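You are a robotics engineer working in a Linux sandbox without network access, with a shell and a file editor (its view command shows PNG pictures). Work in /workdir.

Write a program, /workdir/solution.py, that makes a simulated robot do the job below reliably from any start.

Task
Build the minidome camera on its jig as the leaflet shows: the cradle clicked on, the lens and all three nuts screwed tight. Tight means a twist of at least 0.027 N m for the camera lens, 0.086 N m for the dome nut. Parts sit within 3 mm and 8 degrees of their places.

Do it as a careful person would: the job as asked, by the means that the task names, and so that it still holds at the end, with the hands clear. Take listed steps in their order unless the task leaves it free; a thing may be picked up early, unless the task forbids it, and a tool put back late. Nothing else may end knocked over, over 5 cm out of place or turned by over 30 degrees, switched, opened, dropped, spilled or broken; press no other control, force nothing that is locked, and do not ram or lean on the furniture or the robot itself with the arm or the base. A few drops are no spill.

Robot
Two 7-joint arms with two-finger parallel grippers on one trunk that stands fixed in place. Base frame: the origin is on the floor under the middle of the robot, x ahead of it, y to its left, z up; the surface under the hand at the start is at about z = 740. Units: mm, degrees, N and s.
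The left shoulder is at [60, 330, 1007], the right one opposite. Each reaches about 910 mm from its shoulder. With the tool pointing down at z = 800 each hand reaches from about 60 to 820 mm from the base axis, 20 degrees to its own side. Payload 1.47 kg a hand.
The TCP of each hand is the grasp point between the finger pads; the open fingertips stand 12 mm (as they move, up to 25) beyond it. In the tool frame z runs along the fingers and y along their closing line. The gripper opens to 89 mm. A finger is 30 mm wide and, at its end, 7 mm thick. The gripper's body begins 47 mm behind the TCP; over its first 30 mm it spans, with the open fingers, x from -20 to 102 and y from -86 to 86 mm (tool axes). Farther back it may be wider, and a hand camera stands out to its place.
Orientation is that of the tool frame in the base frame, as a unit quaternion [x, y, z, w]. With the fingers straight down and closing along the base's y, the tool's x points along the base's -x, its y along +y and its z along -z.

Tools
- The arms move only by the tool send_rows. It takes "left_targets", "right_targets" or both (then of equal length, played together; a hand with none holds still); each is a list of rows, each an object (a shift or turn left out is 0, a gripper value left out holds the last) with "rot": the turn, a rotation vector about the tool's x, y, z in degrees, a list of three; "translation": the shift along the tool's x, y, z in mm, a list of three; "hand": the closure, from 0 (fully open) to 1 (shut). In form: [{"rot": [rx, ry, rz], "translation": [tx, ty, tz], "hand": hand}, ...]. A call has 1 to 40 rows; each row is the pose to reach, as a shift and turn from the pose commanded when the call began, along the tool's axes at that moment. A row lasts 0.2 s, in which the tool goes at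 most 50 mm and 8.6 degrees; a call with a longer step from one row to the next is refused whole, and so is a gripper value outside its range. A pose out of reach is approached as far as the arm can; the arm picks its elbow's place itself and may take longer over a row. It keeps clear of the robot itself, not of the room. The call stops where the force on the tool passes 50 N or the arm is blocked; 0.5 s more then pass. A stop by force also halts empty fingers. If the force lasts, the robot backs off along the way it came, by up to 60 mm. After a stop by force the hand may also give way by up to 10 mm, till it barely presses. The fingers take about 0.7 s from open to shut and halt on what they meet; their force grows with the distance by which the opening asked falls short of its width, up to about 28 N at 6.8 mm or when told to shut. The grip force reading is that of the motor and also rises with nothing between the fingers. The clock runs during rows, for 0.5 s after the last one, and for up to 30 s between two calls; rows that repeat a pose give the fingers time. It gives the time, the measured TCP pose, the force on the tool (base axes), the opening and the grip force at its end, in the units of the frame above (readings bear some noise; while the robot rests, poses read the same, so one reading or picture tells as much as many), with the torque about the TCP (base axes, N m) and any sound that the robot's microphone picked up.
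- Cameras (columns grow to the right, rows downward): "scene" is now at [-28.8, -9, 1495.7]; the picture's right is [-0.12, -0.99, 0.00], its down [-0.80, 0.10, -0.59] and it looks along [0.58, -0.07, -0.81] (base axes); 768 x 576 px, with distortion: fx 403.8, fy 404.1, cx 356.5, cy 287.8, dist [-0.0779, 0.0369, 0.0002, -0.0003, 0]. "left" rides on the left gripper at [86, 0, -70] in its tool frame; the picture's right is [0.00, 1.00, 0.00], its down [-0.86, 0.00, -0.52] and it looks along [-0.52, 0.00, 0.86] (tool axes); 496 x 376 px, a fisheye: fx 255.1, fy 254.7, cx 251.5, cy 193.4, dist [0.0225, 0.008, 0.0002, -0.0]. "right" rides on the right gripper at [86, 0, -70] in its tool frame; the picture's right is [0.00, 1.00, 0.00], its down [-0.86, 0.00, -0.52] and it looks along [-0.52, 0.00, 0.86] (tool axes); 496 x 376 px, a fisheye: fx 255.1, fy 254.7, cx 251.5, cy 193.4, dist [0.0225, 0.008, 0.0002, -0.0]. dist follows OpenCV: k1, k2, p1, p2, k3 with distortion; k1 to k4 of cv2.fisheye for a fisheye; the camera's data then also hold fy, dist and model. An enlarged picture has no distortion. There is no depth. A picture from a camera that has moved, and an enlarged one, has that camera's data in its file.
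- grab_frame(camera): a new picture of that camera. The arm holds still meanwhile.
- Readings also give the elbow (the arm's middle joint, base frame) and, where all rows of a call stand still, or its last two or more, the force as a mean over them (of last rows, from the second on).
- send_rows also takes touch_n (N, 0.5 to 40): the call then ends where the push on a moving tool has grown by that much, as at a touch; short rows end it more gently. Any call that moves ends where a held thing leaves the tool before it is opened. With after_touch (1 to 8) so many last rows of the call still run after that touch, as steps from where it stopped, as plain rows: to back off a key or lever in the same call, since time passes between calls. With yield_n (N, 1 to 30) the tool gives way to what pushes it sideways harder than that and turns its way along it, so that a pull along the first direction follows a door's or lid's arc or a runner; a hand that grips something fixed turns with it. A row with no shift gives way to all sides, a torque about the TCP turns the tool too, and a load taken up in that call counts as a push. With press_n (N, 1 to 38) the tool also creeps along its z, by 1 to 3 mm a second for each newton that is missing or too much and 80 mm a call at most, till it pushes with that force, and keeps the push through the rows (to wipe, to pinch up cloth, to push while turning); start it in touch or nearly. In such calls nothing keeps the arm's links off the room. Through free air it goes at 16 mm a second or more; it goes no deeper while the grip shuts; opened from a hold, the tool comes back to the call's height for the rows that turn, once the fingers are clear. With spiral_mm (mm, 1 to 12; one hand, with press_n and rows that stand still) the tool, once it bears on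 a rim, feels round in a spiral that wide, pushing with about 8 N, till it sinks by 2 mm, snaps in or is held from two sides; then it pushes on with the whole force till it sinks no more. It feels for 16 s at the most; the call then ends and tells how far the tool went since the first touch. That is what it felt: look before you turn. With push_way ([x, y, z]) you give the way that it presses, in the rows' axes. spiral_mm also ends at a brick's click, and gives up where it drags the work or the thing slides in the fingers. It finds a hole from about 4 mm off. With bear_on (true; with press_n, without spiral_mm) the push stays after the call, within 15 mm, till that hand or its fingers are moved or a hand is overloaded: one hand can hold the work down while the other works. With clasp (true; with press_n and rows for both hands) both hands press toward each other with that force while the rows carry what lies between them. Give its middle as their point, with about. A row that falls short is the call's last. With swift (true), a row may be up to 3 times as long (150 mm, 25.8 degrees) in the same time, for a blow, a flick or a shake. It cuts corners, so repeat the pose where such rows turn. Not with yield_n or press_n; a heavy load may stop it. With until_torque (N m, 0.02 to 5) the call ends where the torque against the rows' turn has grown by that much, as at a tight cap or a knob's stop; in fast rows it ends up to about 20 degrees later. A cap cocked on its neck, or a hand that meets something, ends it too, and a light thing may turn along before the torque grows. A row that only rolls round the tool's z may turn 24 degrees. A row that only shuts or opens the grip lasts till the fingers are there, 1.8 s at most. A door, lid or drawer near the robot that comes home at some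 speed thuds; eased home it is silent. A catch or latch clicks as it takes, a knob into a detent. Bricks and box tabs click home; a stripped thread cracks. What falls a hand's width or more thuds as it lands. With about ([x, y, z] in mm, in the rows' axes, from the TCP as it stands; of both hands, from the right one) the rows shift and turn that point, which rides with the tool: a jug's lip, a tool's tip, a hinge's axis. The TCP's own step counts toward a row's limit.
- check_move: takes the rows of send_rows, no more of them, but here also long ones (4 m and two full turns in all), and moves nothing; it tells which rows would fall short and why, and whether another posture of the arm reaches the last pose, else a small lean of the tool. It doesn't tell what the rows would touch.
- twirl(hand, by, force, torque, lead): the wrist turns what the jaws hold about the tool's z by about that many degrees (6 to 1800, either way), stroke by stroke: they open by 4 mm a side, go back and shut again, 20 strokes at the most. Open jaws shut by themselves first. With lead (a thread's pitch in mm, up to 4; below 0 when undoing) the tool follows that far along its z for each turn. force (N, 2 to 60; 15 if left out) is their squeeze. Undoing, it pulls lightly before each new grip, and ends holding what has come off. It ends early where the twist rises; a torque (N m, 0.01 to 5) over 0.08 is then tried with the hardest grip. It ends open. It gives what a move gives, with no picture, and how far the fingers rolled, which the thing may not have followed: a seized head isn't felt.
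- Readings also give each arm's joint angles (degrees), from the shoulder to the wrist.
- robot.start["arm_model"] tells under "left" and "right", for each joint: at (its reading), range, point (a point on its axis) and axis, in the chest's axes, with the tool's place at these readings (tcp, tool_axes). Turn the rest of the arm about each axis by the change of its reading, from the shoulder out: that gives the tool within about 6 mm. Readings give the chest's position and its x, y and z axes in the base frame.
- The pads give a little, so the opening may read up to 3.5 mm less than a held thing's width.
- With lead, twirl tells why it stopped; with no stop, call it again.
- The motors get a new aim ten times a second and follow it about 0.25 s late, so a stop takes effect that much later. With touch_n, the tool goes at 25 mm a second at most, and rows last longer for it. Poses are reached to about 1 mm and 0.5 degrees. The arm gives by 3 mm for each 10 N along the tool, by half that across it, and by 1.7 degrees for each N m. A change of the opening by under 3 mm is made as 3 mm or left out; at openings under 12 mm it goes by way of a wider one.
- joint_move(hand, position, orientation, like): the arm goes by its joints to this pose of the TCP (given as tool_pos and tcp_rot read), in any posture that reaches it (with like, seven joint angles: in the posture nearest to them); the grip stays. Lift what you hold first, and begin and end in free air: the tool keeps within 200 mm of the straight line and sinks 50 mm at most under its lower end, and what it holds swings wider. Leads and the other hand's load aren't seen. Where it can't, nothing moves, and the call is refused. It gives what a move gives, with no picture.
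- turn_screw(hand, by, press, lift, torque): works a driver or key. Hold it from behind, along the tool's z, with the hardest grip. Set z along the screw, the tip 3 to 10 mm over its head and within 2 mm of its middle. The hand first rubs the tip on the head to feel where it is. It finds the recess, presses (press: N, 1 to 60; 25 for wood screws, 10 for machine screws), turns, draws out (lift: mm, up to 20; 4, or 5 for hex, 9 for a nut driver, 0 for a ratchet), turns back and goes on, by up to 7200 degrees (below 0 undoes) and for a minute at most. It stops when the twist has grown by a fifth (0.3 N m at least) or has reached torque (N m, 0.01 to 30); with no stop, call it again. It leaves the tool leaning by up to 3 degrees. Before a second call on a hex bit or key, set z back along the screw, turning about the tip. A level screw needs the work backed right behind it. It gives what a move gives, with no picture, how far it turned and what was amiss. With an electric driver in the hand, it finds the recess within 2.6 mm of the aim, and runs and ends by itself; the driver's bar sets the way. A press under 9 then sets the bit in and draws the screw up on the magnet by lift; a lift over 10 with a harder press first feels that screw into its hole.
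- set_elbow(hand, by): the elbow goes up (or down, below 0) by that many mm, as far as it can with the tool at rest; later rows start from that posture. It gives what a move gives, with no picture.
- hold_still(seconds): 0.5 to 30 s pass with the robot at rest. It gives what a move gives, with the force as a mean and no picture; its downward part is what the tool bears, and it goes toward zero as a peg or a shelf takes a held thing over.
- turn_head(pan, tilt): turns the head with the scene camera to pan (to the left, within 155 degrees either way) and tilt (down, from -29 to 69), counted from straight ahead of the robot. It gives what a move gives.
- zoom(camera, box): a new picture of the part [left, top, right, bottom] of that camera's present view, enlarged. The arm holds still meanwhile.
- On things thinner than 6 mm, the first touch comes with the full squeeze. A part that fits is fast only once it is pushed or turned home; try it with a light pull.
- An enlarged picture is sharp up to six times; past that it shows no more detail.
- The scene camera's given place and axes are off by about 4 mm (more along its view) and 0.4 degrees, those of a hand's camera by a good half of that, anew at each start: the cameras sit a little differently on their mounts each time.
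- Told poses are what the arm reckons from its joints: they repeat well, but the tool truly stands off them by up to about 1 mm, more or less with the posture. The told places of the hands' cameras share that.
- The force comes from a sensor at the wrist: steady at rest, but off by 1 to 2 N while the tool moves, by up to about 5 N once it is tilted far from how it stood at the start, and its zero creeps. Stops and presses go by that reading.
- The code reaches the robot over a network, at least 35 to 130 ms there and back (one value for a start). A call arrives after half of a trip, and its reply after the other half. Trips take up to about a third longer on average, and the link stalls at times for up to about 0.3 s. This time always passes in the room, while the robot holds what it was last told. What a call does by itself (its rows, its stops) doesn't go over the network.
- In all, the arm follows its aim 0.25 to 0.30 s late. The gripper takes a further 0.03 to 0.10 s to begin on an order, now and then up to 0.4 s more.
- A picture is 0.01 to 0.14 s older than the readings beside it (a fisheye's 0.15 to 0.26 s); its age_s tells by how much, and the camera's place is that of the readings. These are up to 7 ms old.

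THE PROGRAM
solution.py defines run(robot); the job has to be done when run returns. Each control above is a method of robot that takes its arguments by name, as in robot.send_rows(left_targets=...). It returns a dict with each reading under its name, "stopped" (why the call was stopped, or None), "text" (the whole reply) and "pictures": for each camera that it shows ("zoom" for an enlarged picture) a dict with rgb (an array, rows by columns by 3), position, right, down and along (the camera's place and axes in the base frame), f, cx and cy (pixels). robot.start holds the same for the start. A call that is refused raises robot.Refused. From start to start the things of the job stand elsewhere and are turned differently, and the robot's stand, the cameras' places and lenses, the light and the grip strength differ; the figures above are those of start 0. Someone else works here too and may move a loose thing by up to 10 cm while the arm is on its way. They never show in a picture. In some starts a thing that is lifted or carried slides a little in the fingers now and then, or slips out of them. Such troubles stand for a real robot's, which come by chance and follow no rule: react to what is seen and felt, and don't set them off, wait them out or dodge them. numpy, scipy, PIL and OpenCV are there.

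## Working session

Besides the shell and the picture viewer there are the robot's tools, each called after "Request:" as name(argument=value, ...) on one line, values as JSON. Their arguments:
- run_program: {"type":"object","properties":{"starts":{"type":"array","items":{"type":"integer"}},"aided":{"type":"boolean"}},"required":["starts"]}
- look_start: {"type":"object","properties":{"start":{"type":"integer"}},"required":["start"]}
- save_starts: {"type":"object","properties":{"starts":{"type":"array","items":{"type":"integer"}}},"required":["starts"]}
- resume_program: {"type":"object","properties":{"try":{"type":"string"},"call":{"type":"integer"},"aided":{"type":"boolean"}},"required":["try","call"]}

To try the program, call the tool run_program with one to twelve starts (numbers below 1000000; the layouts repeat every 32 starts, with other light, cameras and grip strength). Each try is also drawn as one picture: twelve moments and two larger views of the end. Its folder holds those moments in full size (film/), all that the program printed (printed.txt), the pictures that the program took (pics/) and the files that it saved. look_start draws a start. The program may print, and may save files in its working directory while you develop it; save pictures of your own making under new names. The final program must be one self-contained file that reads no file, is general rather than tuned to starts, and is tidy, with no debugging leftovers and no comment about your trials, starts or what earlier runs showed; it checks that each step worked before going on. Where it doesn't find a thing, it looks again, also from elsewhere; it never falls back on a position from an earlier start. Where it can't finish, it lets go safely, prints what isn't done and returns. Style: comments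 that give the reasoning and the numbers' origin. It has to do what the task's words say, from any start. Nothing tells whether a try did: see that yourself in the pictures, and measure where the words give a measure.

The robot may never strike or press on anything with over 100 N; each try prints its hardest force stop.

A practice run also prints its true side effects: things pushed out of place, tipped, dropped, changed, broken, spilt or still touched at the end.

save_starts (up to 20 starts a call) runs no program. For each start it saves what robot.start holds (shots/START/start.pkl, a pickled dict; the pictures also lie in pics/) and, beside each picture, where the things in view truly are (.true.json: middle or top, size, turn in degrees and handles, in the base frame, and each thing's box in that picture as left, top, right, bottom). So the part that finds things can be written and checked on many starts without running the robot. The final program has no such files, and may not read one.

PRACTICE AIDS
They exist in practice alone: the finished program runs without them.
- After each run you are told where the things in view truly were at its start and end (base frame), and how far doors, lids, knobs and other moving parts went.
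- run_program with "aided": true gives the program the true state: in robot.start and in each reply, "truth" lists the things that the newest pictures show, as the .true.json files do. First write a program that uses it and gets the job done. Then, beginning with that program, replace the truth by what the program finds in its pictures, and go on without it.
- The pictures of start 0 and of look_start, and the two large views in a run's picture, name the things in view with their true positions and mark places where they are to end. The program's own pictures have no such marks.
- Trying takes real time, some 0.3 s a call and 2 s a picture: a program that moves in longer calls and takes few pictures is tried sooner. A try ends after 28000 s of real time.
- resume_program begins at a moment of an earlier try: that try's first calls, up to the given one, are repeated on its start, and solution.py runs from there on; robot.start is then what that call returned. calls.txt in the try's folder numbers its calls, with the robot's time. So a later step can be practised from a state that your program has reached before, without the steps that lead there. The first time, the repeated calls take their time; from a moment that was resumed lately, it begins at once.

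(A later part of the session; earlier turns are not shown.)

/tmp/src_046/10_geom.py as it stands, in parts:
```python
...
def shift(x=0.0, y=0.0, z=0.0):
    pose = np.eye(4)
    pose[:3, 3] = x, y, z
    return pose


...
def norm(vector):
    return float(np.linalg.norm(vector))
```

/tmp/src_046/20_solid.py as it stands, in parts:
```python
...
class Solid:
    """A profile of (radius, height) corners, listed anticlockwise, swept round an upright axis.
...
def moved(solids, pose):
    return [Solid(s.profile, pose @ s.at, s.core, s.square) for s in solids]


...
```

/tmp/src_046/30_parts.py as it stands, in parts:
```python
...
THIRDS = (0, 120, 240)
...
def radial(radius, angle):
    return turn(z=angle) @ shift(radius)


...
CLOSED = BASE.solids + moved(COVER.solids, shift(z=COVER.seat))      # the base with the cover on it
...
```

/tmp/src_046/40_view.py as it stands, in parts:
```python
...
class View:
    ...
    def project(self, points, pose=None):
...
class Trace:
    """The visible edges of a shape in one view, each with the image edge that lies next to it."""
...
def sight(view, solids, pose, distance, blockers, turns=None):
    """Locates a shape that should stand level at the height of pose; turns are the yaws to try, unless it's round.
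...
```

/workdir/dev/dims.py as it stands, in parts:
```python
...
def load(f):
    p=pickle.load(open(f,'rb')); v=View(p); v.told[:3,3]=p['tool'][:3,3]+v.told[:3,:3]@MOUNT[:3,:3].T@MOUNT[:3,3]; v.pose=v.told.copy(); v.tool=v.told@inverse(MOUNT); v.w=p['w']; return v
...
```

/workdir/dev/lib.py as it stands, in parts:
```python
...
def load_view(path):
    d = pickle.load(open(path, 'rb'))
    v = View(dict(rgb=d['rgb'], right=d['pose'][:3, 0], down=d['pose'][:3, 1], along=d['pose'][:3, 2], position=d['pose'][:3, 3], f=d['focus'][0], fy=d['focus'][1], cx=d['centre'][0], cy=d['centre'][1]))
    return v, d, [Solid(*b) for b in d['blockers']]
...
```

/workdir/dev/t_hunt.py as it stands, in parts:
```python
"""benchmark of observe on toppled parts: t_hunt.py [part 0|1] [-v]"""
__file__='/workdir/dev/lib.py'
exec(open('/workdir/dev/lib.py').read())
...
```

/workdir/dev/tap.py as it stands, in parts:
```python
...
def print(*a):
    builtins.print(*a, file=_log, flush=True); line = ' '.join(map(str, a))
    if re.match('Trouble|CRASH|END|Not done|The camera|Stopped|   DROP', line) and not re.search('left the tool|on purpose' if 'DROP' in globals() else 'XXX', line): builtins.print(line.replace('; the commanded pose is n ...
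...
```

View /workdir/pics/a.png

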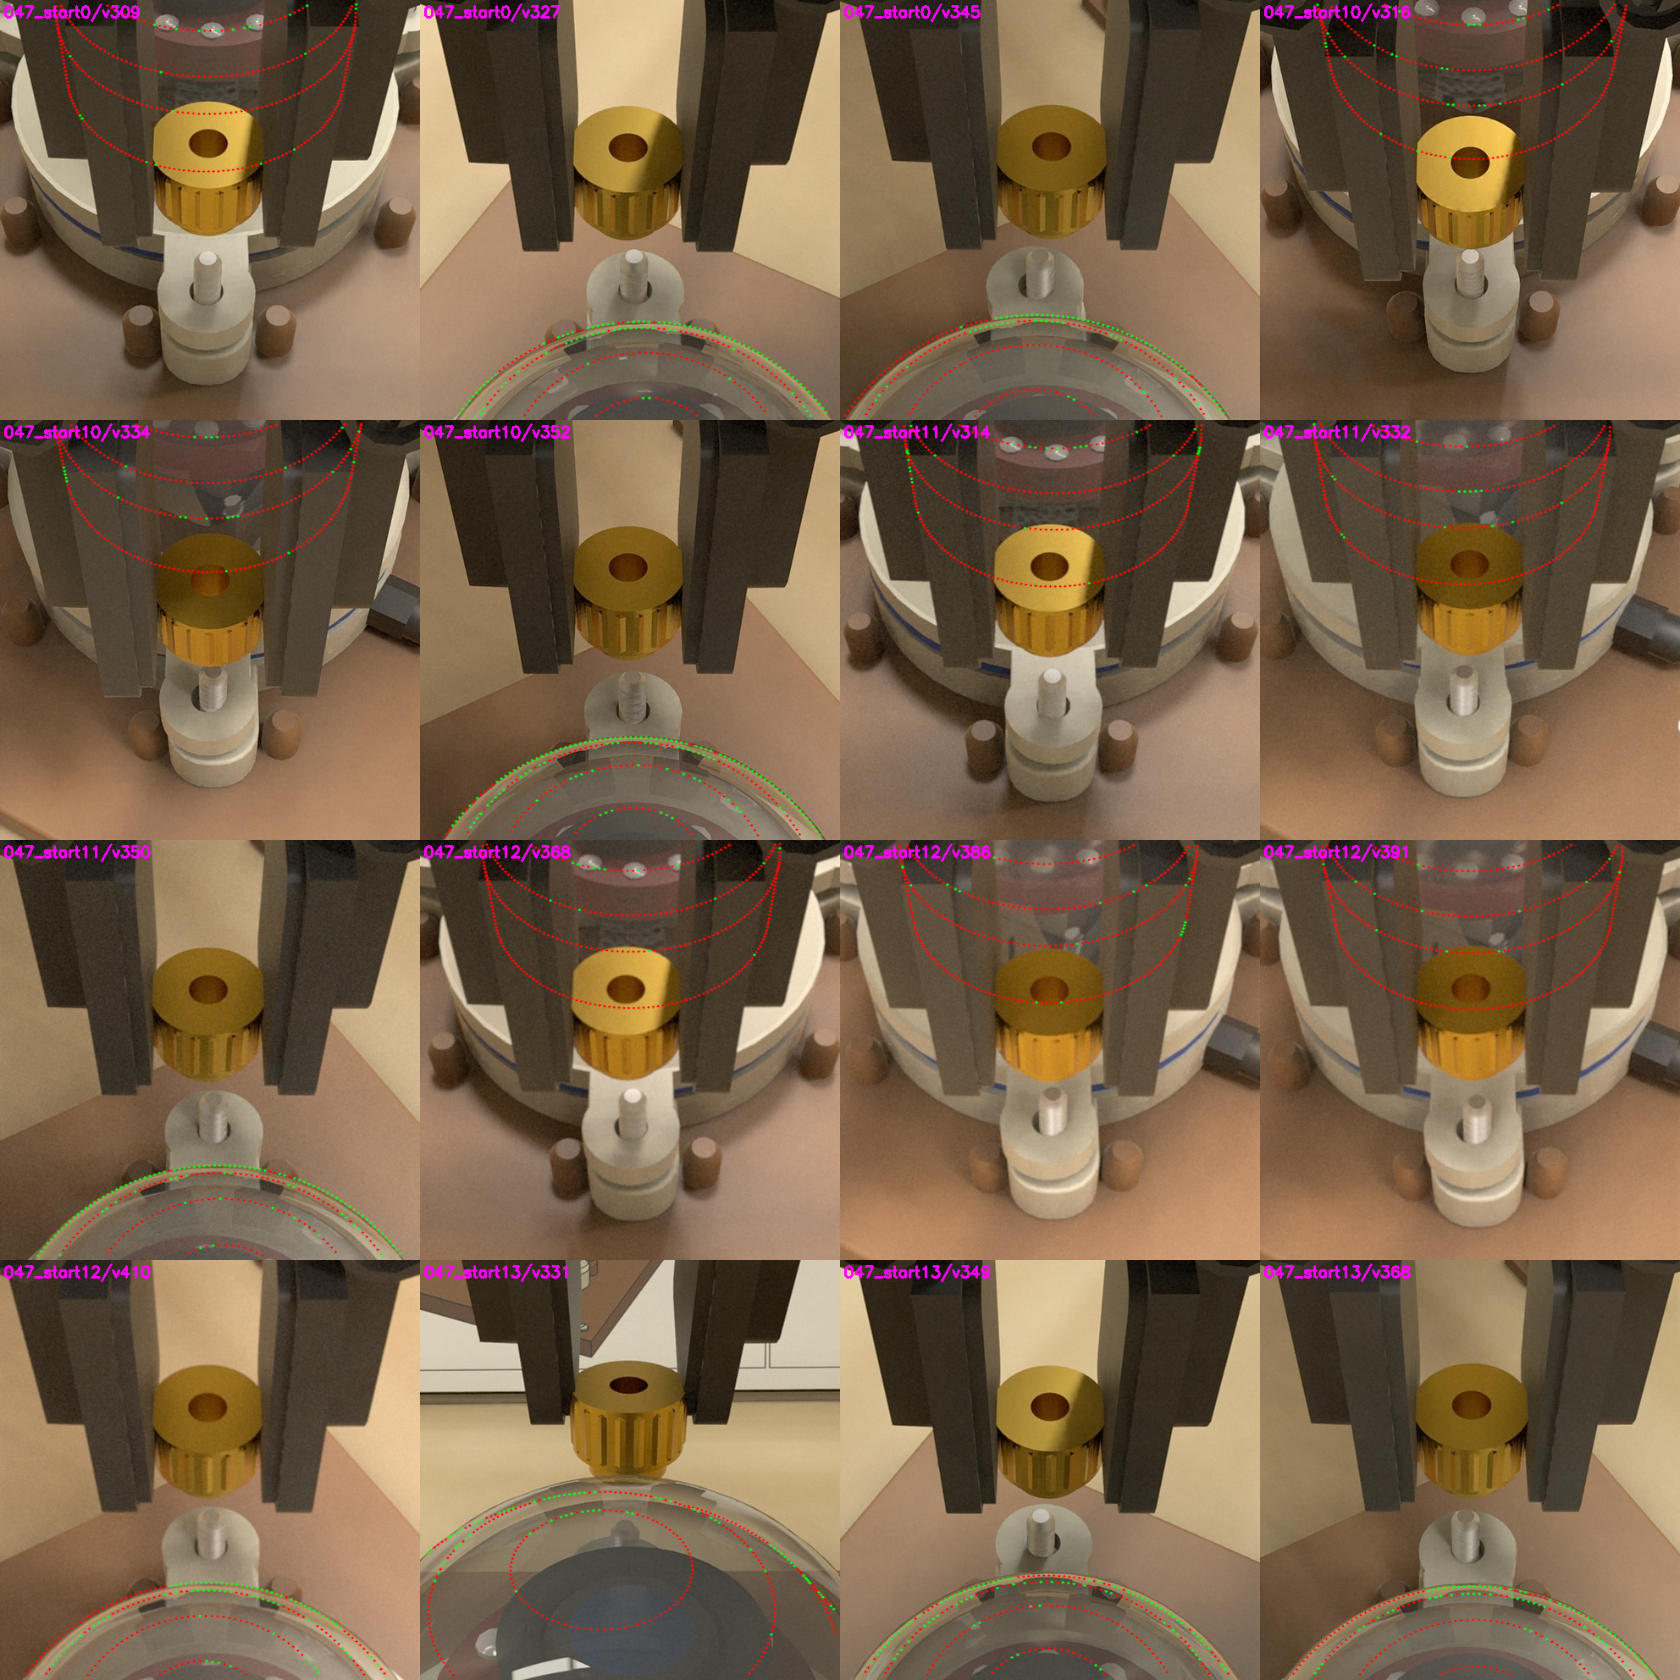

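```bash
cd /workdir && cat > /tmp/t_dome2.py <<'EOF'
__file__='/workdir/dev/lib.py'
exec(open('/workdir/dev/lib.py').read())
import sys
DOME=Solid([(0,11),(29.4,11),*[(29.4*np.cos(a),26.1+29.4*np.sin(a)) for a in np.radians(np.arange(0,90,15))],(0,55.5)])
BIG=Solid([(0,11),(30.2,11),*[(30.2*np.cos(a),26.1+30.2*np.sin(a)) for a in np.radians(np.arange(0,90,15))],(0,56.3)])
fs=sorted(glob.glob('runs/0[34]*/v*_closed.pkl'))
part=int(sys.argv[1]); fs=fs[part::2]
for f in fs:
    v,d,bl=load_view(f)
    run=f.split('/')[1]
    # the belief at the first nut of the run is the reference
    first=pickle.load(open(sorted(glob.glob('runs/%s/v*_closed.pkl'%run))[0],'rb'))['before']
    studs=[first@radial(54,a) for a in THIRDS]
    k=np.argmin([norm(v.project(s[:3,3]+[0,0,30])[0]-v.size/2) for s in studs]); stud=radial(54,THIRDS[k])
    line=f[5:].replace('_closed.pkl','')
    for name,dome in (('old',None),('dome',DOME),('big',BIG)):
        res=[]
        for off in ((0,0),(2,0),(-2,0),(0,2),(0,-2)):
            p=shift(*off)@first
            b=bl+([] if dome is None else moved([dome],p@shift(z=16)))
            pose,found,sup=sight(v,CLOSED,p,4,b,(0,))
            res.append([*((pose@stud)[:2,3]-studs[k][:2,3]),sup,len(Trace(v,CLOSED,found,b).points)])
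        res=np.array(res); med=np.median(res[:,:2],axis=0)
        line+=' | %s (%5.1f %5.1f) sp %.1f s %.2f-%.2f n %3d'%(name,*med,np.linalg.norm(res[:,:2]-med,axis=1).max(),res[:,2].min(),res[:,2].max(),res[0,3])
    print(line,flush=True)
EOF
(OMP_NUM_THREADS=1 python3 /tmp/t_dome2.py 0 > /tmp/o0.txt & OMP_NUM_THREADS=1 python3 /tmp/t_dome2.py 1 > /tmp/o1.txt; wait); sort /tmp/o0.txt /tmp/o1.txt | cut -c1-175
```

```text
Still running in the background as job /tmp/bash_jobs.1000/98b67a66b004 (pid 11422).
```

```bash
cd /workdir && sort /tmp/o0.txt /tmp/o1.txt | cut -c1-175
```

```text
038_start14/v377 | old ( -0.8  -0.0) sp 0.9 s 0.46-0.52 n 501 | dome ( -0.3  -0.1) sp 0.5 s 0.49-0.60 n 428 | big ( -0.3  -0.1) sp 0.5 s 0.49-0.60 n 428
038_start14/v409 | old (  0.5   1.1) sp 0.0 s 0.54-0.55 n 314 | dome (  0.4   1.1) sp 0.0 s 0.47-0.60 n 182 | big (  0.4   1.2) sp 0.2 s 0.50-0.58 n 169
038_start14/v440 | old (  0.9   0.5) sp 1.0 s 0.43-0.67 n 299 | dome (  0.8   0.3) sp 0.0 s 0.61-0.68 n 153 | big (  0.8   0.3) sp 0.0 s 0.62-0.68 n 146
038_start5/v355 | old ( -0.0   0.9) sp 0.8 s 0.43-0.54 n 823 | dome ( -0.0   0.9) sp 1.2 s 0.41-0.62 n 665 | big ( -0.0   0.9) sp 1.2 s 0.41-0.62 n 665
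038_start5/v386 | old (  1.4   0.6) sp 0.7 s 0.42-0.48 n 378 | dome (  1.4   0.5) sp 0.6 s 0.51-0.59 n 266 | big (  1.4   0.5) sp 0.6 s 0.51-0.59 n 266
038_start5/v417 | old ( -0.2   1.0) sp 0.0 s 0.76-0.76 n 290 | dome ( -0.1   1.0) sp 0.0 s 0.80-0.80 n 222 | big ( -0.1   1.0) sp 0.0 s 0.79-0.80 n 222
040_start1/v313 | old (  0.3  -0.4) sp 0.0 s 0.60-0.61 n 477 | dome (  0.4  -0.4) sp 0.0 s 0.65-0.67 n 385 | big (  0.4  -0.4) sp 0.0 s 0.67-0.67 n 385
040_start1/v331 | old (  2.3  -1.3) sp 4.5 s 0.00-0.50 n 761 | dome (  2.3  -1.3) sp 4.5 s 0.00-0.60 n 577 | big (  2.3  -1.3) sp 4.5 s 0.00-0.60 n 577
040_start1/v350 | old (  0.8  -1.1) sp 0.6 s 0.48-0.61 n 311 | dome (  0.8  -1.5) sp 0.6 s 0.56-0.70 n 197 | big (  0.8  -1.5) sp 0.6 s 0.48-0.70 n 178
040_start3/v332 | old ( -0.1  -0.0) sp 0.8 s 0.42-0.51 n 817 | dome ( -0.1  -0.0) sp 0.4 s 0.54-0.61 n 661 | big ( -0.1  -0.0) sp 0.4 s 0.54-0.61 n 661
040_start3/v350 | old (  0.2   0.2) sp 0.0 s 0.48-0.54 n 319 | dome (  0.2   0.2) sp 0.0 s 0.64-0.71 n 177 | big (  0.2   0.2) sp 0.0 s 0.69-0.76 n 156
040_start3/v368 | old (  1.5  -0.7) sp 0.8 s 0.36-0.54 n 329 | dome (  1.4  -0.8) sp 0.0 s 0.59-0.62 n 177 | big (  1.4  -0.8) sp 0.0 s 0.60-0.62 n 159
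040_start3/v373 | old (  1.8  -0.5) sp 0.0 s 0.56-0.58 n 300 | dome (  1.7  -0.5) sp 0.0 s 0.58-0.65 n 171 | big (  1.7  -0.5) sp 0.0 s 0.57-0.64 n 156
040_start4/v372 | old (  0.4   0.4) sp 0.9 s 0.37-0.46 n 357 | dome ( -0.2  -0.5) sp 0.8 s 0.35-0.55 n 252 | big ( -0.1  -0.5) sp 0.7 s 0.40-0.55 n 252
040_start4/v390 | old (  0.6   2.0) sp 0.9 s 0.31-0.47 n 332 | dome (  0.5   2.0) sp 1.1 s 0.43-0.58 n 199 | big (  0.6   2.0) sp 0.0 s 0.49-0.58 n 177
040_start4/v408 | old ( -0.6   0.4) sp 2.6 s 0.35-0.51 n 340 | dome ( -0.6   0.5) sp 0.0 s 0.59-0.68 n 168 | big ( -0.6   0.5) sp 0.0 s 0.55-0.67 n 163
040_start6/v297 | old (  0.0  -0.4) sp 0.8 s 0.47-0.53 n 502 | dome (  0.0  -0.4) sp 0.8 s 0.52-0.58 n 418 | big (  0.0  -0.4) sp 0.8 s 0.52-0.58 n 418
040_start6/v315 | old (  1.6  -1.5) sp 3.9 s 0.00-0.51 n 1030 | dome (  1.5  -1.4) sp 3.8 s 0.00-0.63 n 784 | big (  1.5  -1.4) sp 3.8 s 0.00-0.63 n 784
040_start6/v335 | old (  1.1  -0.0) sp 1.7 s 0.42-0.65 n 290 | dome (  1.0  -0.1) sp 0.0 s 0.56-0.63 n 169 | big (  1.0  -0.1) sp 0.0 s 0.59-0.63 n 158
040_start6/v340 | old (  1.3   0.0) sp 1.8 s 0.39-0.66 n 301 | dome (  1.2  -0.1) sp 0.0 s 0.58-0.64 n 169 | big (  1.2  -0.1) sp 0.4 s 0.53-0.66 n 154
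040_start7/v307 | old (  0.6  -0.1) sp 0.0 s 0.48-0.49 n 819 | dome (  0.6  -0.1) sp 1.1 s 0.42-0.56 n 678 | big (  0.6  -0.1) sp 1.1 s 0.42-0.56 n 678
040_start7/v326 | old (  1.5   0.0) sp 0.0 s 0.70-0.70 n 284 | dome (  1.5   0.0) sp 0.0 s 0.65-0.76 n 234 | big (  1.5   0.0) sp 0.0 s 0.62-0.74 n 199
040_start7/v345 | old (  1.4  -0.4) sp 3.7 s 0.37-0.57 n 317 | dome (  1.3  -0.4) sp 0.6 s 0.48-0.62 n 168 | big (  1.3  -0.4) sp 0.6 s 0.49-0.60 n 152
041_start2/v290 | old ( -0.8  -0.3) sp 1.1 s 0.39-0.53 n 744 | dome ( -0.4  -0.3) sp 0.7 s 0.46-0.62 n 622 | big ( -0.4  -0.3) sp 0.7 s 0.46-0.62 n 622
041_start2/v322 | old (  0.4  -0.7) sp 0.0 s 0.52-0.52 n 791 | dome (  0.3  -0.6) sp 0.0 s 0.66-0.66 n 580 | big (  0.3  -0.6) sp 0.0 s 0.66-0.66 n 580
041_start2/v354 | old (  0.9  -1.4) sp 0.0 s 0.68-0.68 n 310 | dome (  0.9  -1.3) sp 0.0 s 0.67-0.68 n 235 | big (  0.9  -1.3) sp 0.0 s 0.67-0.68 n 235
041_start6/v297 | old (  0.4  -0.6) sp 0.0 s 0.56-0.56 n 491 | dome (  0.4  -0.6) sp 0.0 s 0.62-0.63 n 406 | big (  0.4  -0.6) sp 0.0 s 0.62-0.63 n 406
041_start6/v329 | old (  1.2   0.8) sp 0.7 s 0.39-0.56 n 325 | dome (  1.5   1.1) sp 0.6 s 0.55-0.61 n 184 | big (  1.5   1.1) sp 0.5 s 0.57-0.62 n 168
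041_start6/v362 | old ( -0.5   0.8) sp 0.0 s 0.64-0.64 n 344 | dome ( -0.6   0.6) sp 0.9 s 0.50-0.60 n 109 | big ( -0.6   0.6) sp 0.8 s 0.47-0.60 n  91
042_start32/v558 | old (  2.0   0.0) sp 0.5 s 0.40-0.62 n 353 | dome (  2.1   0.0) sp 0.6 s 0.50-0.76 n 213 | big (  2.1   0.0) sp 0.7 s 0.56-0.75 n 189
042_start32/v654 | old (  0.5   0.9) sp 0.4 s 0.45-0.58 n 360 | dome (  0.8   0.7) sp 0.0 s 0.64-0.70 n 184 | big (  0.8   0.7) sp 0.0 s 0.66-0.69 n 167
042_start47/v1055 | old ( -0.6   0.3) sp 0.2 s 0.42-0.44 n 315 | dome ( -1.1   0.9) sp 0.9 s 0.27-0.40 n 183 | big ( -1.0   0.9) sp 2.8 s 0.31-0.39 n 167
042_start47/v1059 | old ( -0.3  -0.2) sp 0.7 s 0.40-0.47 n 281 | dome ( -0.8   0.1) sp 3.6 s 0.33-0.44 n 176 | big ( -0.8   0.3) sp 3.7 s 0.32-0.42 n 162
042_start47/v1130 | old (  0.2  -1.5) sp 3.6 s 0.00-0.25 n 855 | dome (  0.0  -1.6) sp 3.6 s 0.00-0.28 n 675 | big (  0.0  -1.6) sp 3.6 s 0.00-0.28 n 675
042_start47/v1135 | old (  0.2  -1.5) sp 3.5 s 0.00-0.26 n 852 | dome (  0.2  -1.6) sp 3.6 s 0.00-0.29 n 670 | big (  0.2  -1.6) sp 3.6 s 0.00-0.29 n 670
042_start47/v1199 | old (  0.0   0.0) sp 4.5 s 0.00-0.38 n 893 | dome (  1.1   0.0) sp 4.2 s 0.00-0.44 n 700 | big (  1.1   0.0) sp 4.2 s 0.00-0.44 n 700
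042_start47/v1204 | old (  0.0   0.0) sp 2.8 s 0.00-0.24 n 900 | dome (  0.0  -1.3) sp 3.3 s 0.00-0.26 n 689 | big (  0.0  -1.3) sp 3.3 s 0.00-0.26 n 689
042_start47/v1270 | old (  0.0   0.0) sp 5.6 s 0.00-0.18 n 898 | dome (  0.0   0.0) sp 2.0 s 0.00-0.00 n 700 | big (  0.0   0.0) sp 2.0 s 0.00-0.00 n 700
042_start47/v1274 | old (  0.0   0.0) sp 2.0 s 0.00-0.00 n 879 | dome (  0.0   0.0) sp 4.7 s 0.00-0.24 n 681 | big (  0.0   0.0) sp 4.7 s 0.00-0.24 n 681
042_start47/v489 | old (  1.6  -0.9) sp 5.5 s 0.27-0.65 n 390 | dome (  0.9  -0.5) sp 4.3 s 0.19-0.73 n 181 | big (  0.3  -0.5) sp 4.9 s 0.20-0.70 n 167
042_start47/v530 | old ( -1.4   0.0) sp 3.8 s 0.36-0.55 n 340 | dome (  1.0  -2.7) sp 0.3 s 0.48-0.61 n 118 | big (  1.0  -2.7) sp 0.3 s 0.49-0.61 n 104
042_start47/v768 | old (  0.0   0.0) sp 2.2 s 0.00-0.22 n 914 | dome (  0.0   0.0) sp 2.0 s 0.00-0.00 n 724 | big (  0.0   0.0) sp 2.0 s 0.00-0.00 n 724
042_start47/v773 | old (  0.0   0.0) sp 2.0 s 0.00-0.23 n 904 | dome (  0.0   0.0) sp 2.0 s 0.00-0.27 n 714 | big (  0.0   0.0) sp 2.0 s 0.00-0.27 n 714
042_start47/v842 | old ( -1.4   0.6) sp 0.9 s 0.36-0.37 n 426 | dome ( -2.3   3.1) sp 6.6 s 0.34-0.53 n 157 | big ( -2.3   3.1) sp 6.6 s 0.33-0.51 n 136
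042_start47/v846 | old ( -1.3   0.5) sp 0.9 s 0.38-0.40 n 421 | dome ( -0.3  -0.4) sp 4.1 s 0.35-0.43 n 149 | big ( -0.3  -0.4) sp 4.1 s 0.35-0.49 n 136
042_start47/v914 | old (  0.2  -1.0) sp 3.0 s 0.00-0.23 n 922 | dome (  0.0   0.0) sp 2.0 s 0.00-0.26 n 726 | big (  0.0   0.0) sp 2.0 s 0.00-0.26 n 726
042_start47/v918 | old (  0.2  -1.2) sp 3.2 s 0.00-0.26 n 909 | dome (  0.0   0.0) sp 2.0 s 0.00-0.29 n 728 | big (  0.0   0.0) sp 2.0 s 0.00-0.29 n 728
042_start47/v986 | old ( -1.4   1.3) sp 0.7 s 0.35-0.35 n 422 | dome (  0.4  -1.0) sp 5.1 s 0.30-0.45 n 146 | big (  0.4  -1.0) sp 5.4 s 0.28-0.51 n 113
042_start47/v991 | old ( -1.0   0.5) sp 0.7 s 0.35-0.41 n 398 | dome ( -1.9   2.7) sp 6.1 s 0.38-0.47 n 191 | big ( -1.8   2.8) sp 6.1 s 0.36-0.48 n 164
043_start32/v669 | old (  0.1   0.3) sp 0.8 s 0.43-0.53 n 772 | dome (  0.1   0.3) sp 0.7 s 0.46-0.63 n 631 | big (  0.1   0.3) sp 0.7 s 0.46-0.63 n 631
043_start47/v554 | old (  0.9   1.2) sp 0.0 s 0.65-0.65 n 320 | dome (  1.0   1.2) sp 0.0 s 0.64-0.67 n 170 | big (  1.0   1.2) sp 0.0 s 0.63-0.67 n 158
043_start47/v595 | old ( -0.8   1.6) sp 0.0 s 0.77-0.78 n 292 | dome ( -0.7   1.5) sp 0.0 s 0.79-0.80 n 220 | big ( -0.7   1.5) sp 0.0 s 0.79-0.80 n 220
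043_start47/v614 | old (  0.4  -1.0) sp 0.0 s 0.56-0.56 n 351 | dome (  0.3  -1.1) sp 0.0 s 0.60-0.64 n 161 | big (  0.3  -1.1) sp 0.0 s 0.59-0.63 n 149
047_start0/v309 | old (  0.1  -0.1) sp 1.2 s 0.43-0.56 n 804 | dome (  0.1  -0.1) sp 1.1 s 0.48-0.65 n 655 | big (  0.1  -0.1) sp 1.1 s 0.48-0.65 n 655
047_start0/v327 | old (  0.9   0.4) sp 0.8 s 0.47-0.61 n 308 | dome (  0.8   0.6) sp 0.3 s 0.58-0.68 n 173 | big (  0.6   0.7) sp 0.4 s 0.54-0.67 n 168
047_start0/v345 | old (  1.8  -1.8) sp 0.5 s 0.44-0.57 n 332 | dome (  1.7  -1.9) sp 0.0 s 0.62-0.68 n 187 | big (  1.7  -2.0) sp 0.0 s 0.66-0.71 n 176
047_start10/v316 | old (  0.1   0.2) sp 0.0 s 0.64-0.64 n 569 | dome (  0.1   0.2) sp 0.0 s 0.71-0.71 n 484 | big (  0.1   0.2) sp 0.0 s 0.71-0.71 n 484
047_start10/v334 | old (  1.4   0.0) sp 1.0 s 0.43-0.48 n 578 | dome (  1.4   0.0) sp 1.0 s 0.50-0.58 n 466 | big (  1.4   0.0) sp 1.0 s 0.50-0.58 n 466
047_start10/v352 | old (  0.4  -0.1) sp 0.0 s 0.56-0.64 n 317 | dome (  0.4  -0.2) sp 0.0 s 0.69-0.75 n 164 | big (  0.4  -0.2) sp 0.0 s 0.72-0.75 n 147
047_start11/v314 | old ( -0.8   1.0) sp 0.0 s 0.59-0.59 n 776 | dome ( -0.8   1.0) sp 0.0 s 0.70-0.70 n 629 | big ( -0.8   1.0) sp 0.0 s 0.70-0.70 n 629
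047_start11/v332 | old (  0.2   0.1) sp 0.0 s 0.49-0.49 n 809 | dome (  0.2   0.1) sp 0.0 s 0.60-0.60 n 623 | big (  0.2   0.1) sp 0.0 s 0.60-0.60 n 623
047_start11/v350 | old ( -0.6   0.8) sp 0.0 s 0.71-0.72 n 303 | dome ( -0.6   0.7) sp 0.0 s 0.73-0.81 n 174 | big ( -0.6   0.7) sp 0.0 s 0.78-0.80 n 159
047_start12/v368 | old ( -0.4   0.1) sp 0.0 s 0.50-0.50 n 749 | dome ( -0.4   0.1) sp 0.6 s 0.47-0.59 n 622 | big ( -0.4   0.1) sp 0.6 s 0.47-0.59 n 622
047_start12/v386 | old (  1.1  -0.8) sp 0.0 s 0.54-0.54 n 755 | dome (  1.1  -0.7) sp 0.0 s 0.66-0.67 n 585 | big (  1.1  -0.7) sp 0.0 s 0.66-0.67 n 585
047_start12/v391 | old (  1.2  -0.6) sp 0.9 s 0.45-0.56 n 798 | dome (  1.2  -0.5) sp 0.9 s 0.55-0.68 n 622 | big (  1.2  -0.5) sp 0.9 s 0.55-0.68 n 622
047_start12/v410 | old (  0.6  -0.8) sp 0.2 s 0.65-0.70 n 320 | dome (  0.5  -0.8) sp 0.1 s 0.71-0.74 n 195 | big (  0.5  -0.9) sp 0.0 s 0.69-0.72 n 172
047_start13/v331 | old ( -1.0   3.8) sp 6.4 s 0.14-0.18 n 370 | dome (  0.0   0.0) sp 2.0 s 0.00-0.00 n   0 | big (  0.0   0.0) sp 2.0 s 0.00-0.00 n   0
047_start13/v349 | old ( -1.1   1.1) sp 1.2 s 0.37-0.52 n 348 | dome ( -1.1   1.1) sp 0.8 s 0.52-0.67 n 192 | big ( -1.1   1.1) sp 1.0 s 0.48-0.71 n 184
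047_start13/v368 | old ( -0.9   0.9) sp 0.0 s 0.68-0.68 n 308 | dome ( -1.0   0.9) sp 0.8 s 0.53-0.74 n 178 | big ( -1.0   0.8) sp 0.8 s 0.51-0.72 n 166
047_start15/v1070 | old (  0.3  -0.2) sp 5.6 s 0.21-0.27 n 803 | dome (  0.0  -0.3) sp 5.8 s 0.00-0.29 n 663 | big (  0.0  -0.3) sp 5.8 s 0.00-0.29 n 663
047_start15/v1075 | old ( -0.3  -0.4) sp 6.3 s 0.20-0.25 n 895 | dome (  0.6  -0.3) sp 5.2 s 0.22-0.28 n 676 | big (  0.6  -0.3) sp 5.2 s 0.22-0.28 n 676
047_start15/v1209 | old ( -0.3   0.2) sp 0.4 s 0.32-0.39 n 302 | dome (  0.8   2.3) sp 5.4 s 0.31-0.36 n 143 | big (  0.4   1.4) sp 5.6 s 0.33-0.41 n 139
047_start15/v1214 | old ( -0.3   0.4) sp 0.1 s 0.36-0.40 n 300 | dome (  0.0  -1.4) sp 4.6 s 0.26-0.40 n 131 | big ( -0.8  -2.1) sp 6.6 s 0.29-0.40 n 158
047_start15/v302 | old ( -1.6  -1.1) sp 5.1 s 0.20-0.25 n 745 | dome ( -1.8  -1.0) sp 5.7 s 0.20-0.27 n 543 | big ( -1.8  -1.0) sp 5.7 s 0.20-0.27 n 543
047_start15/v307 | old ( -1.2   0.6) sp 3.3 s 0.21-0.23 n 805 | dome ( -1.9   0.6) sp 5.7 s 0.00-0.25 n 586 | big ( -1.9   0.6) sp 5.7 s 0.00-0.25 n 586
047_start15/v327 | old ( -1.0  -0.6) sp 4.8 s 0.36-0.64 n 259 | dome (  2.5   0.0) sp 4.6 s 0.00-0.72 n 138 | big (  2.5   0.0) sp 4.6 s 0.00-0.72 n 138
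047_start15/v346 | old (  0.2   1.0) sp 2.0 s 0.32-0.39 n 238 | dome ( -1.0  -2.1) sp 6.1 s 0.26-0.37 n 183 | big (  0.8   3.1) sp 5.9 s 0.30-0.33 n 127
047_start15/v351 | old ( -0.3   0.2) sp 0.5 s 0.33-0.40 n 265 | dome (  0.8   2.1) sp 5.8 s 0.28-0.35 n 188 | big (  0.8   2.2) sp 6.1 s 0.27-0.34 n 126
047_start15/v464 | old ( -0.4  -0.2) sp 4.6 s 0.22-0.23 n 912 | dome (  0.7  -0.1) sp 1.9 s 0.24-0.26 n 655 | big (  0.7  -0.1) sp 1.9 s 0.24-0.26 n 655
047_start15/v469 | old ( -0.3   2.8) sp 2.7 s 0.22-0.24 n 778 | dome (  0.2  -0.1) sp 4.7 s 0.23-0.28 n 682 | big (  0.2  -0.1) sp 4.7 s 0.23-0.28 n 682
047_start15/v562 | old ( -0.2  -0.4) sp 0.5 s 0.35-0.37 n 308 | dome (  0.7   1.4) sp 5.3 s 0.29-0.37 n 141 | big (  0.7   2.2) sp 6.6 s 0.35-0.40 n 123
047_start15/v567 | old ( -0.2  -1.8) sp 4.5 s 0.34-0.36 n 328 | dome (  0.9  -2.6) sp 5.6 s 0.30-0.35 n 127 | big (  1.3  -1.7) sp 5.0 s 0.29-0.43 n 110
047_start15/v750 | old ( -0.4   0.3) sp 0.3 s 0.34-0.40 n 299 | dome (  0.7   2.7) sp 5.1 s 0.27-0.39 n 131 | big (  0.7   2.5) sp 5.5 s 0.29-0.35 n 117
047_start15/v755 | old ( -0.5  -0.1) sp 2.9 s 0.35-0.38 n 304 | dome ( -1.2  -2.3) sp 5.0 s 0.28-0.35 n 137 | big (  0.8   2.3) sp 6.7 s 0.31-0.40 n 120
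047_start15/v829 | old ( -0.4  -0.6) sp 4.2 s 0.21-0.25 n 769 | dome ( -0.4  -0.6) sp 4.3 s 0.23-0.27 n 678 | big ( -0.4  -0.6) sp 4.3 s 0.23-0.27 n 678
047_start15/v834 | old (  0.3  -0.3) sp 5.3 s 0.23-0.27 n 834 | dome (  0.7   1.9) sp 5.3 s 0.25-0.32 n 638 | big (  0.7   1.9) sp 5.3 s 0.25-0.32 n 638
047_start15/v957 | old (  0.0  -0.0) sp 0.2 s 0.35-0.41 n 302 | dome (  1.2   1.9) sp 6.1 s 0.31-0.41 n 139 | big (  1.1   1.9) sp 5.4 s 0.31-0.43 n 123
047_start15/v962 | old (  0.1   0.2) sp 5.3 s 0.34-0.43 n 288 | dome (  1.3   2.2) sp 6.1 s 0.31-0.43 n 140 | big (  1.0   2.2) sp 7.3 s 0.33-0.41 n 124
047_start8/v388 | old (  0.4   0.4) sp 0.8 s 0.43-0.53 n 809 | dome (  0.4   0.4) sp 0.0 s 0.62-0.62 n 655 | big (  0.4   0.4) sp 0.0 s 0.62-0.62 n 655
047_start8/v393 | old (  0.4   0.3) sp 0.8 s 0.41-0.52 n 800 | dome (  0.4   0.3) sp 0.8 s 0.49-0.62 n 653 | big (  0.4   0.3) sp 0.8 s 0.49-0.62 n 653
047_start8/v412 | old (  0.1  -0.1) sp 0.7 s 0.54-0.62 n 312 | dome (  0.4  -0.0) sp 0.3 s 0.58-0.70 n 163 | big (  0.4  -0.0) sp 0.0 s 0.65-0.70 n 152
047_start8/v430 | old (  1.8  -0.7) sp 0.0 s 0.67-0.67 n 300 | dome (  1.8  -0.7) sp 0.4 s 0.57-0.76 n 236 | big (  1.8  -0.7) sp 0.3 s 0.54-0.77 n 203
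047_start9/v321 | old ( -0.2   0.2) sp 0.0 s 0.53-0.54 n 817 | dome ( -0.1   0.2) sp 0.0 s 0.63-0.64 n 658 | big ( -0.1   0.2) sp 0.0 s 0.63-0.64 n 658
047_start9/v339 | old (  1.2  -1.0) sp 3.2 s 0.00-0.47 n 821 | dome (  1.2  -1.0) sp 3.2 s 0.00-0.57 n 641 | big (  1.2  -1.0) sp 3.2 s 0.00-0.57 n 641
```

```bash
cd /workdir && ps aux --sort=-%cpu | head -4 | cut -c1-150; grep "sight [0-9]* jig" runs/04[1-7]*/log.txt | sed 's/runs.//; s/.log.txt: *sight//' | awk '{$1=$1};1' | cut -c1-130 | head -60
```

```text
USER       PID %CPU %MEM    VSZ   RSS TTY      STAT START   TIME COMMAND
root         1  0.3  0.3  67768 15168 ?        S<Ll 01:11   3:12 /process_api --firecracker-init --addr 0.0.0.0:2024 --max-ws-buffer-size 32768 --bloc
root      4728  0.3  0.0      0     0 ?        I    05:11   2:11 [kdamond.0]
041_start2 16 jig [650.56 -40.15 752. ] moved [-5.16 4.55 0.41] rise -0.23 sup 0.89
041_start2 43 jig [650.39 -38.52 752. ] moved [-0.17 1.63 0. ] rise 0.82 sup 0.68
041_start6 16 jig [651.37 -39.2 752. ] moved [ 9.84 -1.93 0.49] rise 0.50 sup 0.88
041_start6 44 jig [649.39 -38.8 752. ] moved [-1.98 0.4 0. ] rise 0.31 sup 0.68
042_start32 17 jig [651.64 -39.1 752. ] moved [ 0.06 -10.68 -0.22] rise 3.52 sup 0.81
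042_start32 69 jig [650.77 -39.16 752. ] moved [-0.86 -0.06 0. ] rise 0.04 sup 0.86
042_start41 16 jig [649.99 -39.58 752. ] moved [5.61 2.7 0.15] rise -0.18 sup 0.89
042_start41 85 jig [649.53 -39.03 752. ] moved [-0.46 0.55 0. ] rise 0.70 sup 0.68
042_start43 17 jig [651.08 -38.54 752. ] moved [1.59 0.14 0.13] rise 0.40 sup 0.91
042_start43 45 jig [649.96 -38.58 752. ] moved [-1.12 -0.04 0. ] rise 0.60 sup 0.84
042_start47 17 jig [650.5 -38.58 752. ] moved [-6.11 8.52 0.25] rise 0.12 sup 0.87
042_start47 67 jig [649.7 -38.4 752. ] moved [-0.8 0.17 0. ] rise 0.33 sup 0.78
043_start32 17 jig [651.36 -38.69 752. ] moved [ -0.28 -10.22 -0.25] rise 3.51 sup 0.80
043_start32 97 jig [650.68 -38.86 752. ] moved [-0.69 -0.17 0. ] rise 0.83 sup 0.88
043_start41 16 jig [649.88 -39.55 752. ] moved [5.51 2.73 0.21] rise -0.19 sup 0.88
043_start41 66 jig [650. -38.99 752. ] moved [0.11 0.56 0. ] rise 0.80 sup 0.77
043_start43 17 jig [651.12 -38.57 752. ] moved [1.52 0.17 0.09] rise 0.37 sup 0.91
043_start43 45 jig [650.99 -39.22 752. ] moved [-0.14 -0.65 0. ] rise 0.90 sup 0.84
043_start47 17 jig [650.16 -38.45 752. ] moved [-6.45 8.65 0.24] rise -0.49 sup 0.87
043_start47 67 jig [649.6 -38.26 752. ] moved [-0.57 0.18 0. ] rise 0.35 sup 0.69
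044_start41 16 jig [649.98 -39.55 752. ] moved [5.6 2.73 0.18] rise -0.07 sup 0.88
044_start41 44 jig [649.55 -39.07 752. ] moved [-0.42 0.47 0. ] rise 0.48 sup 0.69
044_start43 17 jig [650.74 -38.24 752. ] moved [1.18 0.45 0.12] rise 0.07 sup 0.94
044_start43 45 jig [650.23 -38.9 752. ] moved [-0.51 -0.66 0. ] rise 0.83 sup 0.87
044_start44 16 jig [649.76 -39.79 752. ] moved [ 3.05 -1.28 -0.2 ] rise -0.50 sup 0.85
044_start44 44 jig [649.71 -38.73 752. ] moved [-0.05 1.07 0. ] rise 0.53 sup 0.71
044_start45 16 jig [ 647.6 -141.53 752. ] moved [-21.74 2.8 0.08] rise -1.95 sup 0.53
044_start45 44 jig [ 648.32 -140.75 752. ] moved [0.72 0.78 0. ] rise 0.02 sup 0.36
045_start33 18 jig [652.18 -39.87 752. ] moved [-4.67 -5.34 -0.31] rise 1.57 sup 0.95
045_start36 16 jig [650.07 -39.48 752. ] moved [0.31 1.3 0.39] rise -0.18 sup 0.88
046_start33 18 jig [652.09 -40.02 752. ] moved [-4.71 -5.47 -0.34] rise 1.31 sup 0.95
046_start39 17 jig [650.47 -40.29 752. ] moved [-4.4 -2.85 0.17] rise 0.31 sup 0.89
047_start0 17 jig [651.5 -39.99 752. ] moved [-4.48 -5.88 -0.03] rise 1.50 sup 0.92
047_start0 46 jig [651.05 -39.03 752. ] moved [-0.44 0.96 0. ] rise 0.51 sup 0.77
047_start10 17 jig [650.51 -38.74 752. ] moved [ 0.22 -2.79 -0.07] rise 0.06 sup 0.90
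047_start10 45 jig [650.06 -38.94 752. ] moved [-0.45 -0.2 0. ] rise 0.79 sup 0.70
047_start11 17 jig [650.05 -39.27 752. ] moved [ 9.85 1.46 -0.06] rise -0.07 sup 0.88
047_start11 45 jig [650.38 -39.03 752. ] moved [0.32 0.23 0. ] rise 0.52 sup 0.84
047_start12 17 jig [651.59 -38.77 752. ] moved [ 6.93 -2.85 -0.26] rise 0.53 sup 0.82
047_start12 45 jig [650.03 -38.78 752. ] moved [-1.56 -0.01 0. ] rise 0.46 sup 0.78
047_start13 16 jig [ 648.03 -138.37 752. ] moved [-18.07 6.72 0.3 ] rise -1.75 sup 0.88
047_start13 44 jig [ 650.83 -138.99 752. ] moved [ 2.8 -0.62 0. ] rise 0.97 sup 0.66
047_start15 17 jig [652.14 -38.95 752. ] moved [-5.9 7.28 -0.16] rise 2.23 sup 0.90
047_start15 45 jig [651.84 -39.41 752. ] moved [-0.3 -0.46 0. ] rise 0.43 sup 0.73
047_start15 50 jig [650.07 -39.38 752. ] moved [-1.77 0.03 0. ] rise 0.24 sup 0.72
047_start8 17 jig [ 650.46 -138.57 752. ] moved [ 5.28 -8.16 0. ] rise 0.32 sup 0.92
047_start8 45 jig [ 649.93 -138.77 752. ] moved [-0.53 -0.2 0. ] rise 0.46 sup 0.72
047_start9 17 jig [649.58 -40.7 752. ] moved [ 0.85 -5.47 -0.07] rise -0.41 sup 0.87
047_start9 46 jig [649.01 -39.73 752. ] moved [-0.56 0.96 0. ] rise -0.07 sup 0.72
```

```bash
cd /workdir && grep -h "sight [0-9]* [a-z]* " runs/047*/log.txt runs/041*/log.txt | grep -v -E "jig|closed" | sed 's/\[/ /g; s/\]/ /g' | awk '{printf "%s %.1f %.1f s%.2f\n",$3,$8,$9,$NF}' | sort | awk '{a[$1]=a[$1]" ("$2","$3" "$4")"} END{for(k in a) print k":"a[k]}'
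```

```text
cradle: (-0.6,-1.3 s0.77) (-1.1,-0.1 s0.82) (-1.1,0.4 s0.71) (-1.9,-0.1 s0.77) (-2.0,1.4 s0.82) (-2.3,-0.8 s0.76) (-2.3,-0.9 s0.66) (-2.4,-0.9 s0.69) (-2.4,-1.3 s0.77) (0.2,0.1 s0.82) (0.4,0.1 s0.81) (0.6,0.2 s0.70) (1.1,0.4 s0.63)
board: (-0.1,-1.2 s0.84) (-0.4,-0.3 s0.88) (-0.5,-0.3 s0.76) (-0.9,-1.0 s0.83) (-1.0,0.1 s0.76) (-1.4,0.2 s0.85) (0.1,-0.2 s0.88) (0.2,-1.0 s0.81) (0.7,0.6 s0.72) (0.7,1.1 s0.73)
block: (-0.3,-0.8 s0.78) (-0.8,-1.7 s0.70) (-0.8,-1.7 s0.78) (-1.1,0.4 s0.84) (0.1,-0.6 s0.77) (0.1,-0.9 s0.80) (0.2,-0.5 s0.87) (0.4,-0.3 s0.84) (0.6,-0.2 s0.88) (0.6,0.2 s0.83)
base: (-0.2,-0.8 s0.83) (-0.3,-0.1 s0.77) (-0.3,-0.3 s0.85) (-0.3,0.3 s0.85) (-0.3,0.4 s0.80) (-0.3,1.1 s0.86) (-0.4,-0.7 s0.81) (-0.7,-0.5 s0.87) (-0.8,-0.2 s0.65) (-0.8,-0.7 s0.82) (-0.9,0.8 s0.85) (-1.3,-1.6 s0.77) (-1.4,-1.9 s0.68) (-1.5,-1.0 s0.77) (-2.1,-0.2 s0.73) (0.1,-0.4 s0.71) (0.2,-0.4 s0.80) (0.3,0.2 s0.76) (0.3,0.3 s0.83) (0.4,-1.1 s0.66) (0.5,-0.3 s0.85) (0.6,0.1 s0.70) (0.6,1.4 s0.84) (0.8,0.8 s0.86) (0.8,1.0 s0.79) (0.9,0.3 s0.67) (1.0,1.0 s0.84) (1.1,-1.2 s0.78) (1.1,0.5 s0.87) (1.4,-0.2 s0.78)
lens: (-0.1,-0.2 s0.62) (-0.3,-0.5 s0.61) (-0.3,-0.8 s0.64) (-0.4,-0.3 s0.61) (-0.5,-0.3 s0.74) (-1.5,-2.0 s0.53) (-1.5,0.1 s0.80) (-2.1,0.6 s0.37) (-2.2,-0.6 s0.61) (0.1,-1.1 s0.68) (0.2,0.0 s0.86) (0.4,0.5 s0.79) (0.4,0.5 s0.83) (0.5,0.6 s0.68) (0.6,0.2 s0.30) (0.6,0.2 s0.89) (0.6,0.6 s0.84) (0.7,0.6 s0.77) (0.8,0.4 s0.80) (1.7,0.2 s0.50) (2.7,1.6 s0.63) (3.0,0.9 s0.63) (3.0,1.9 s0.76) (3.1,1.3 s0.71)
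```

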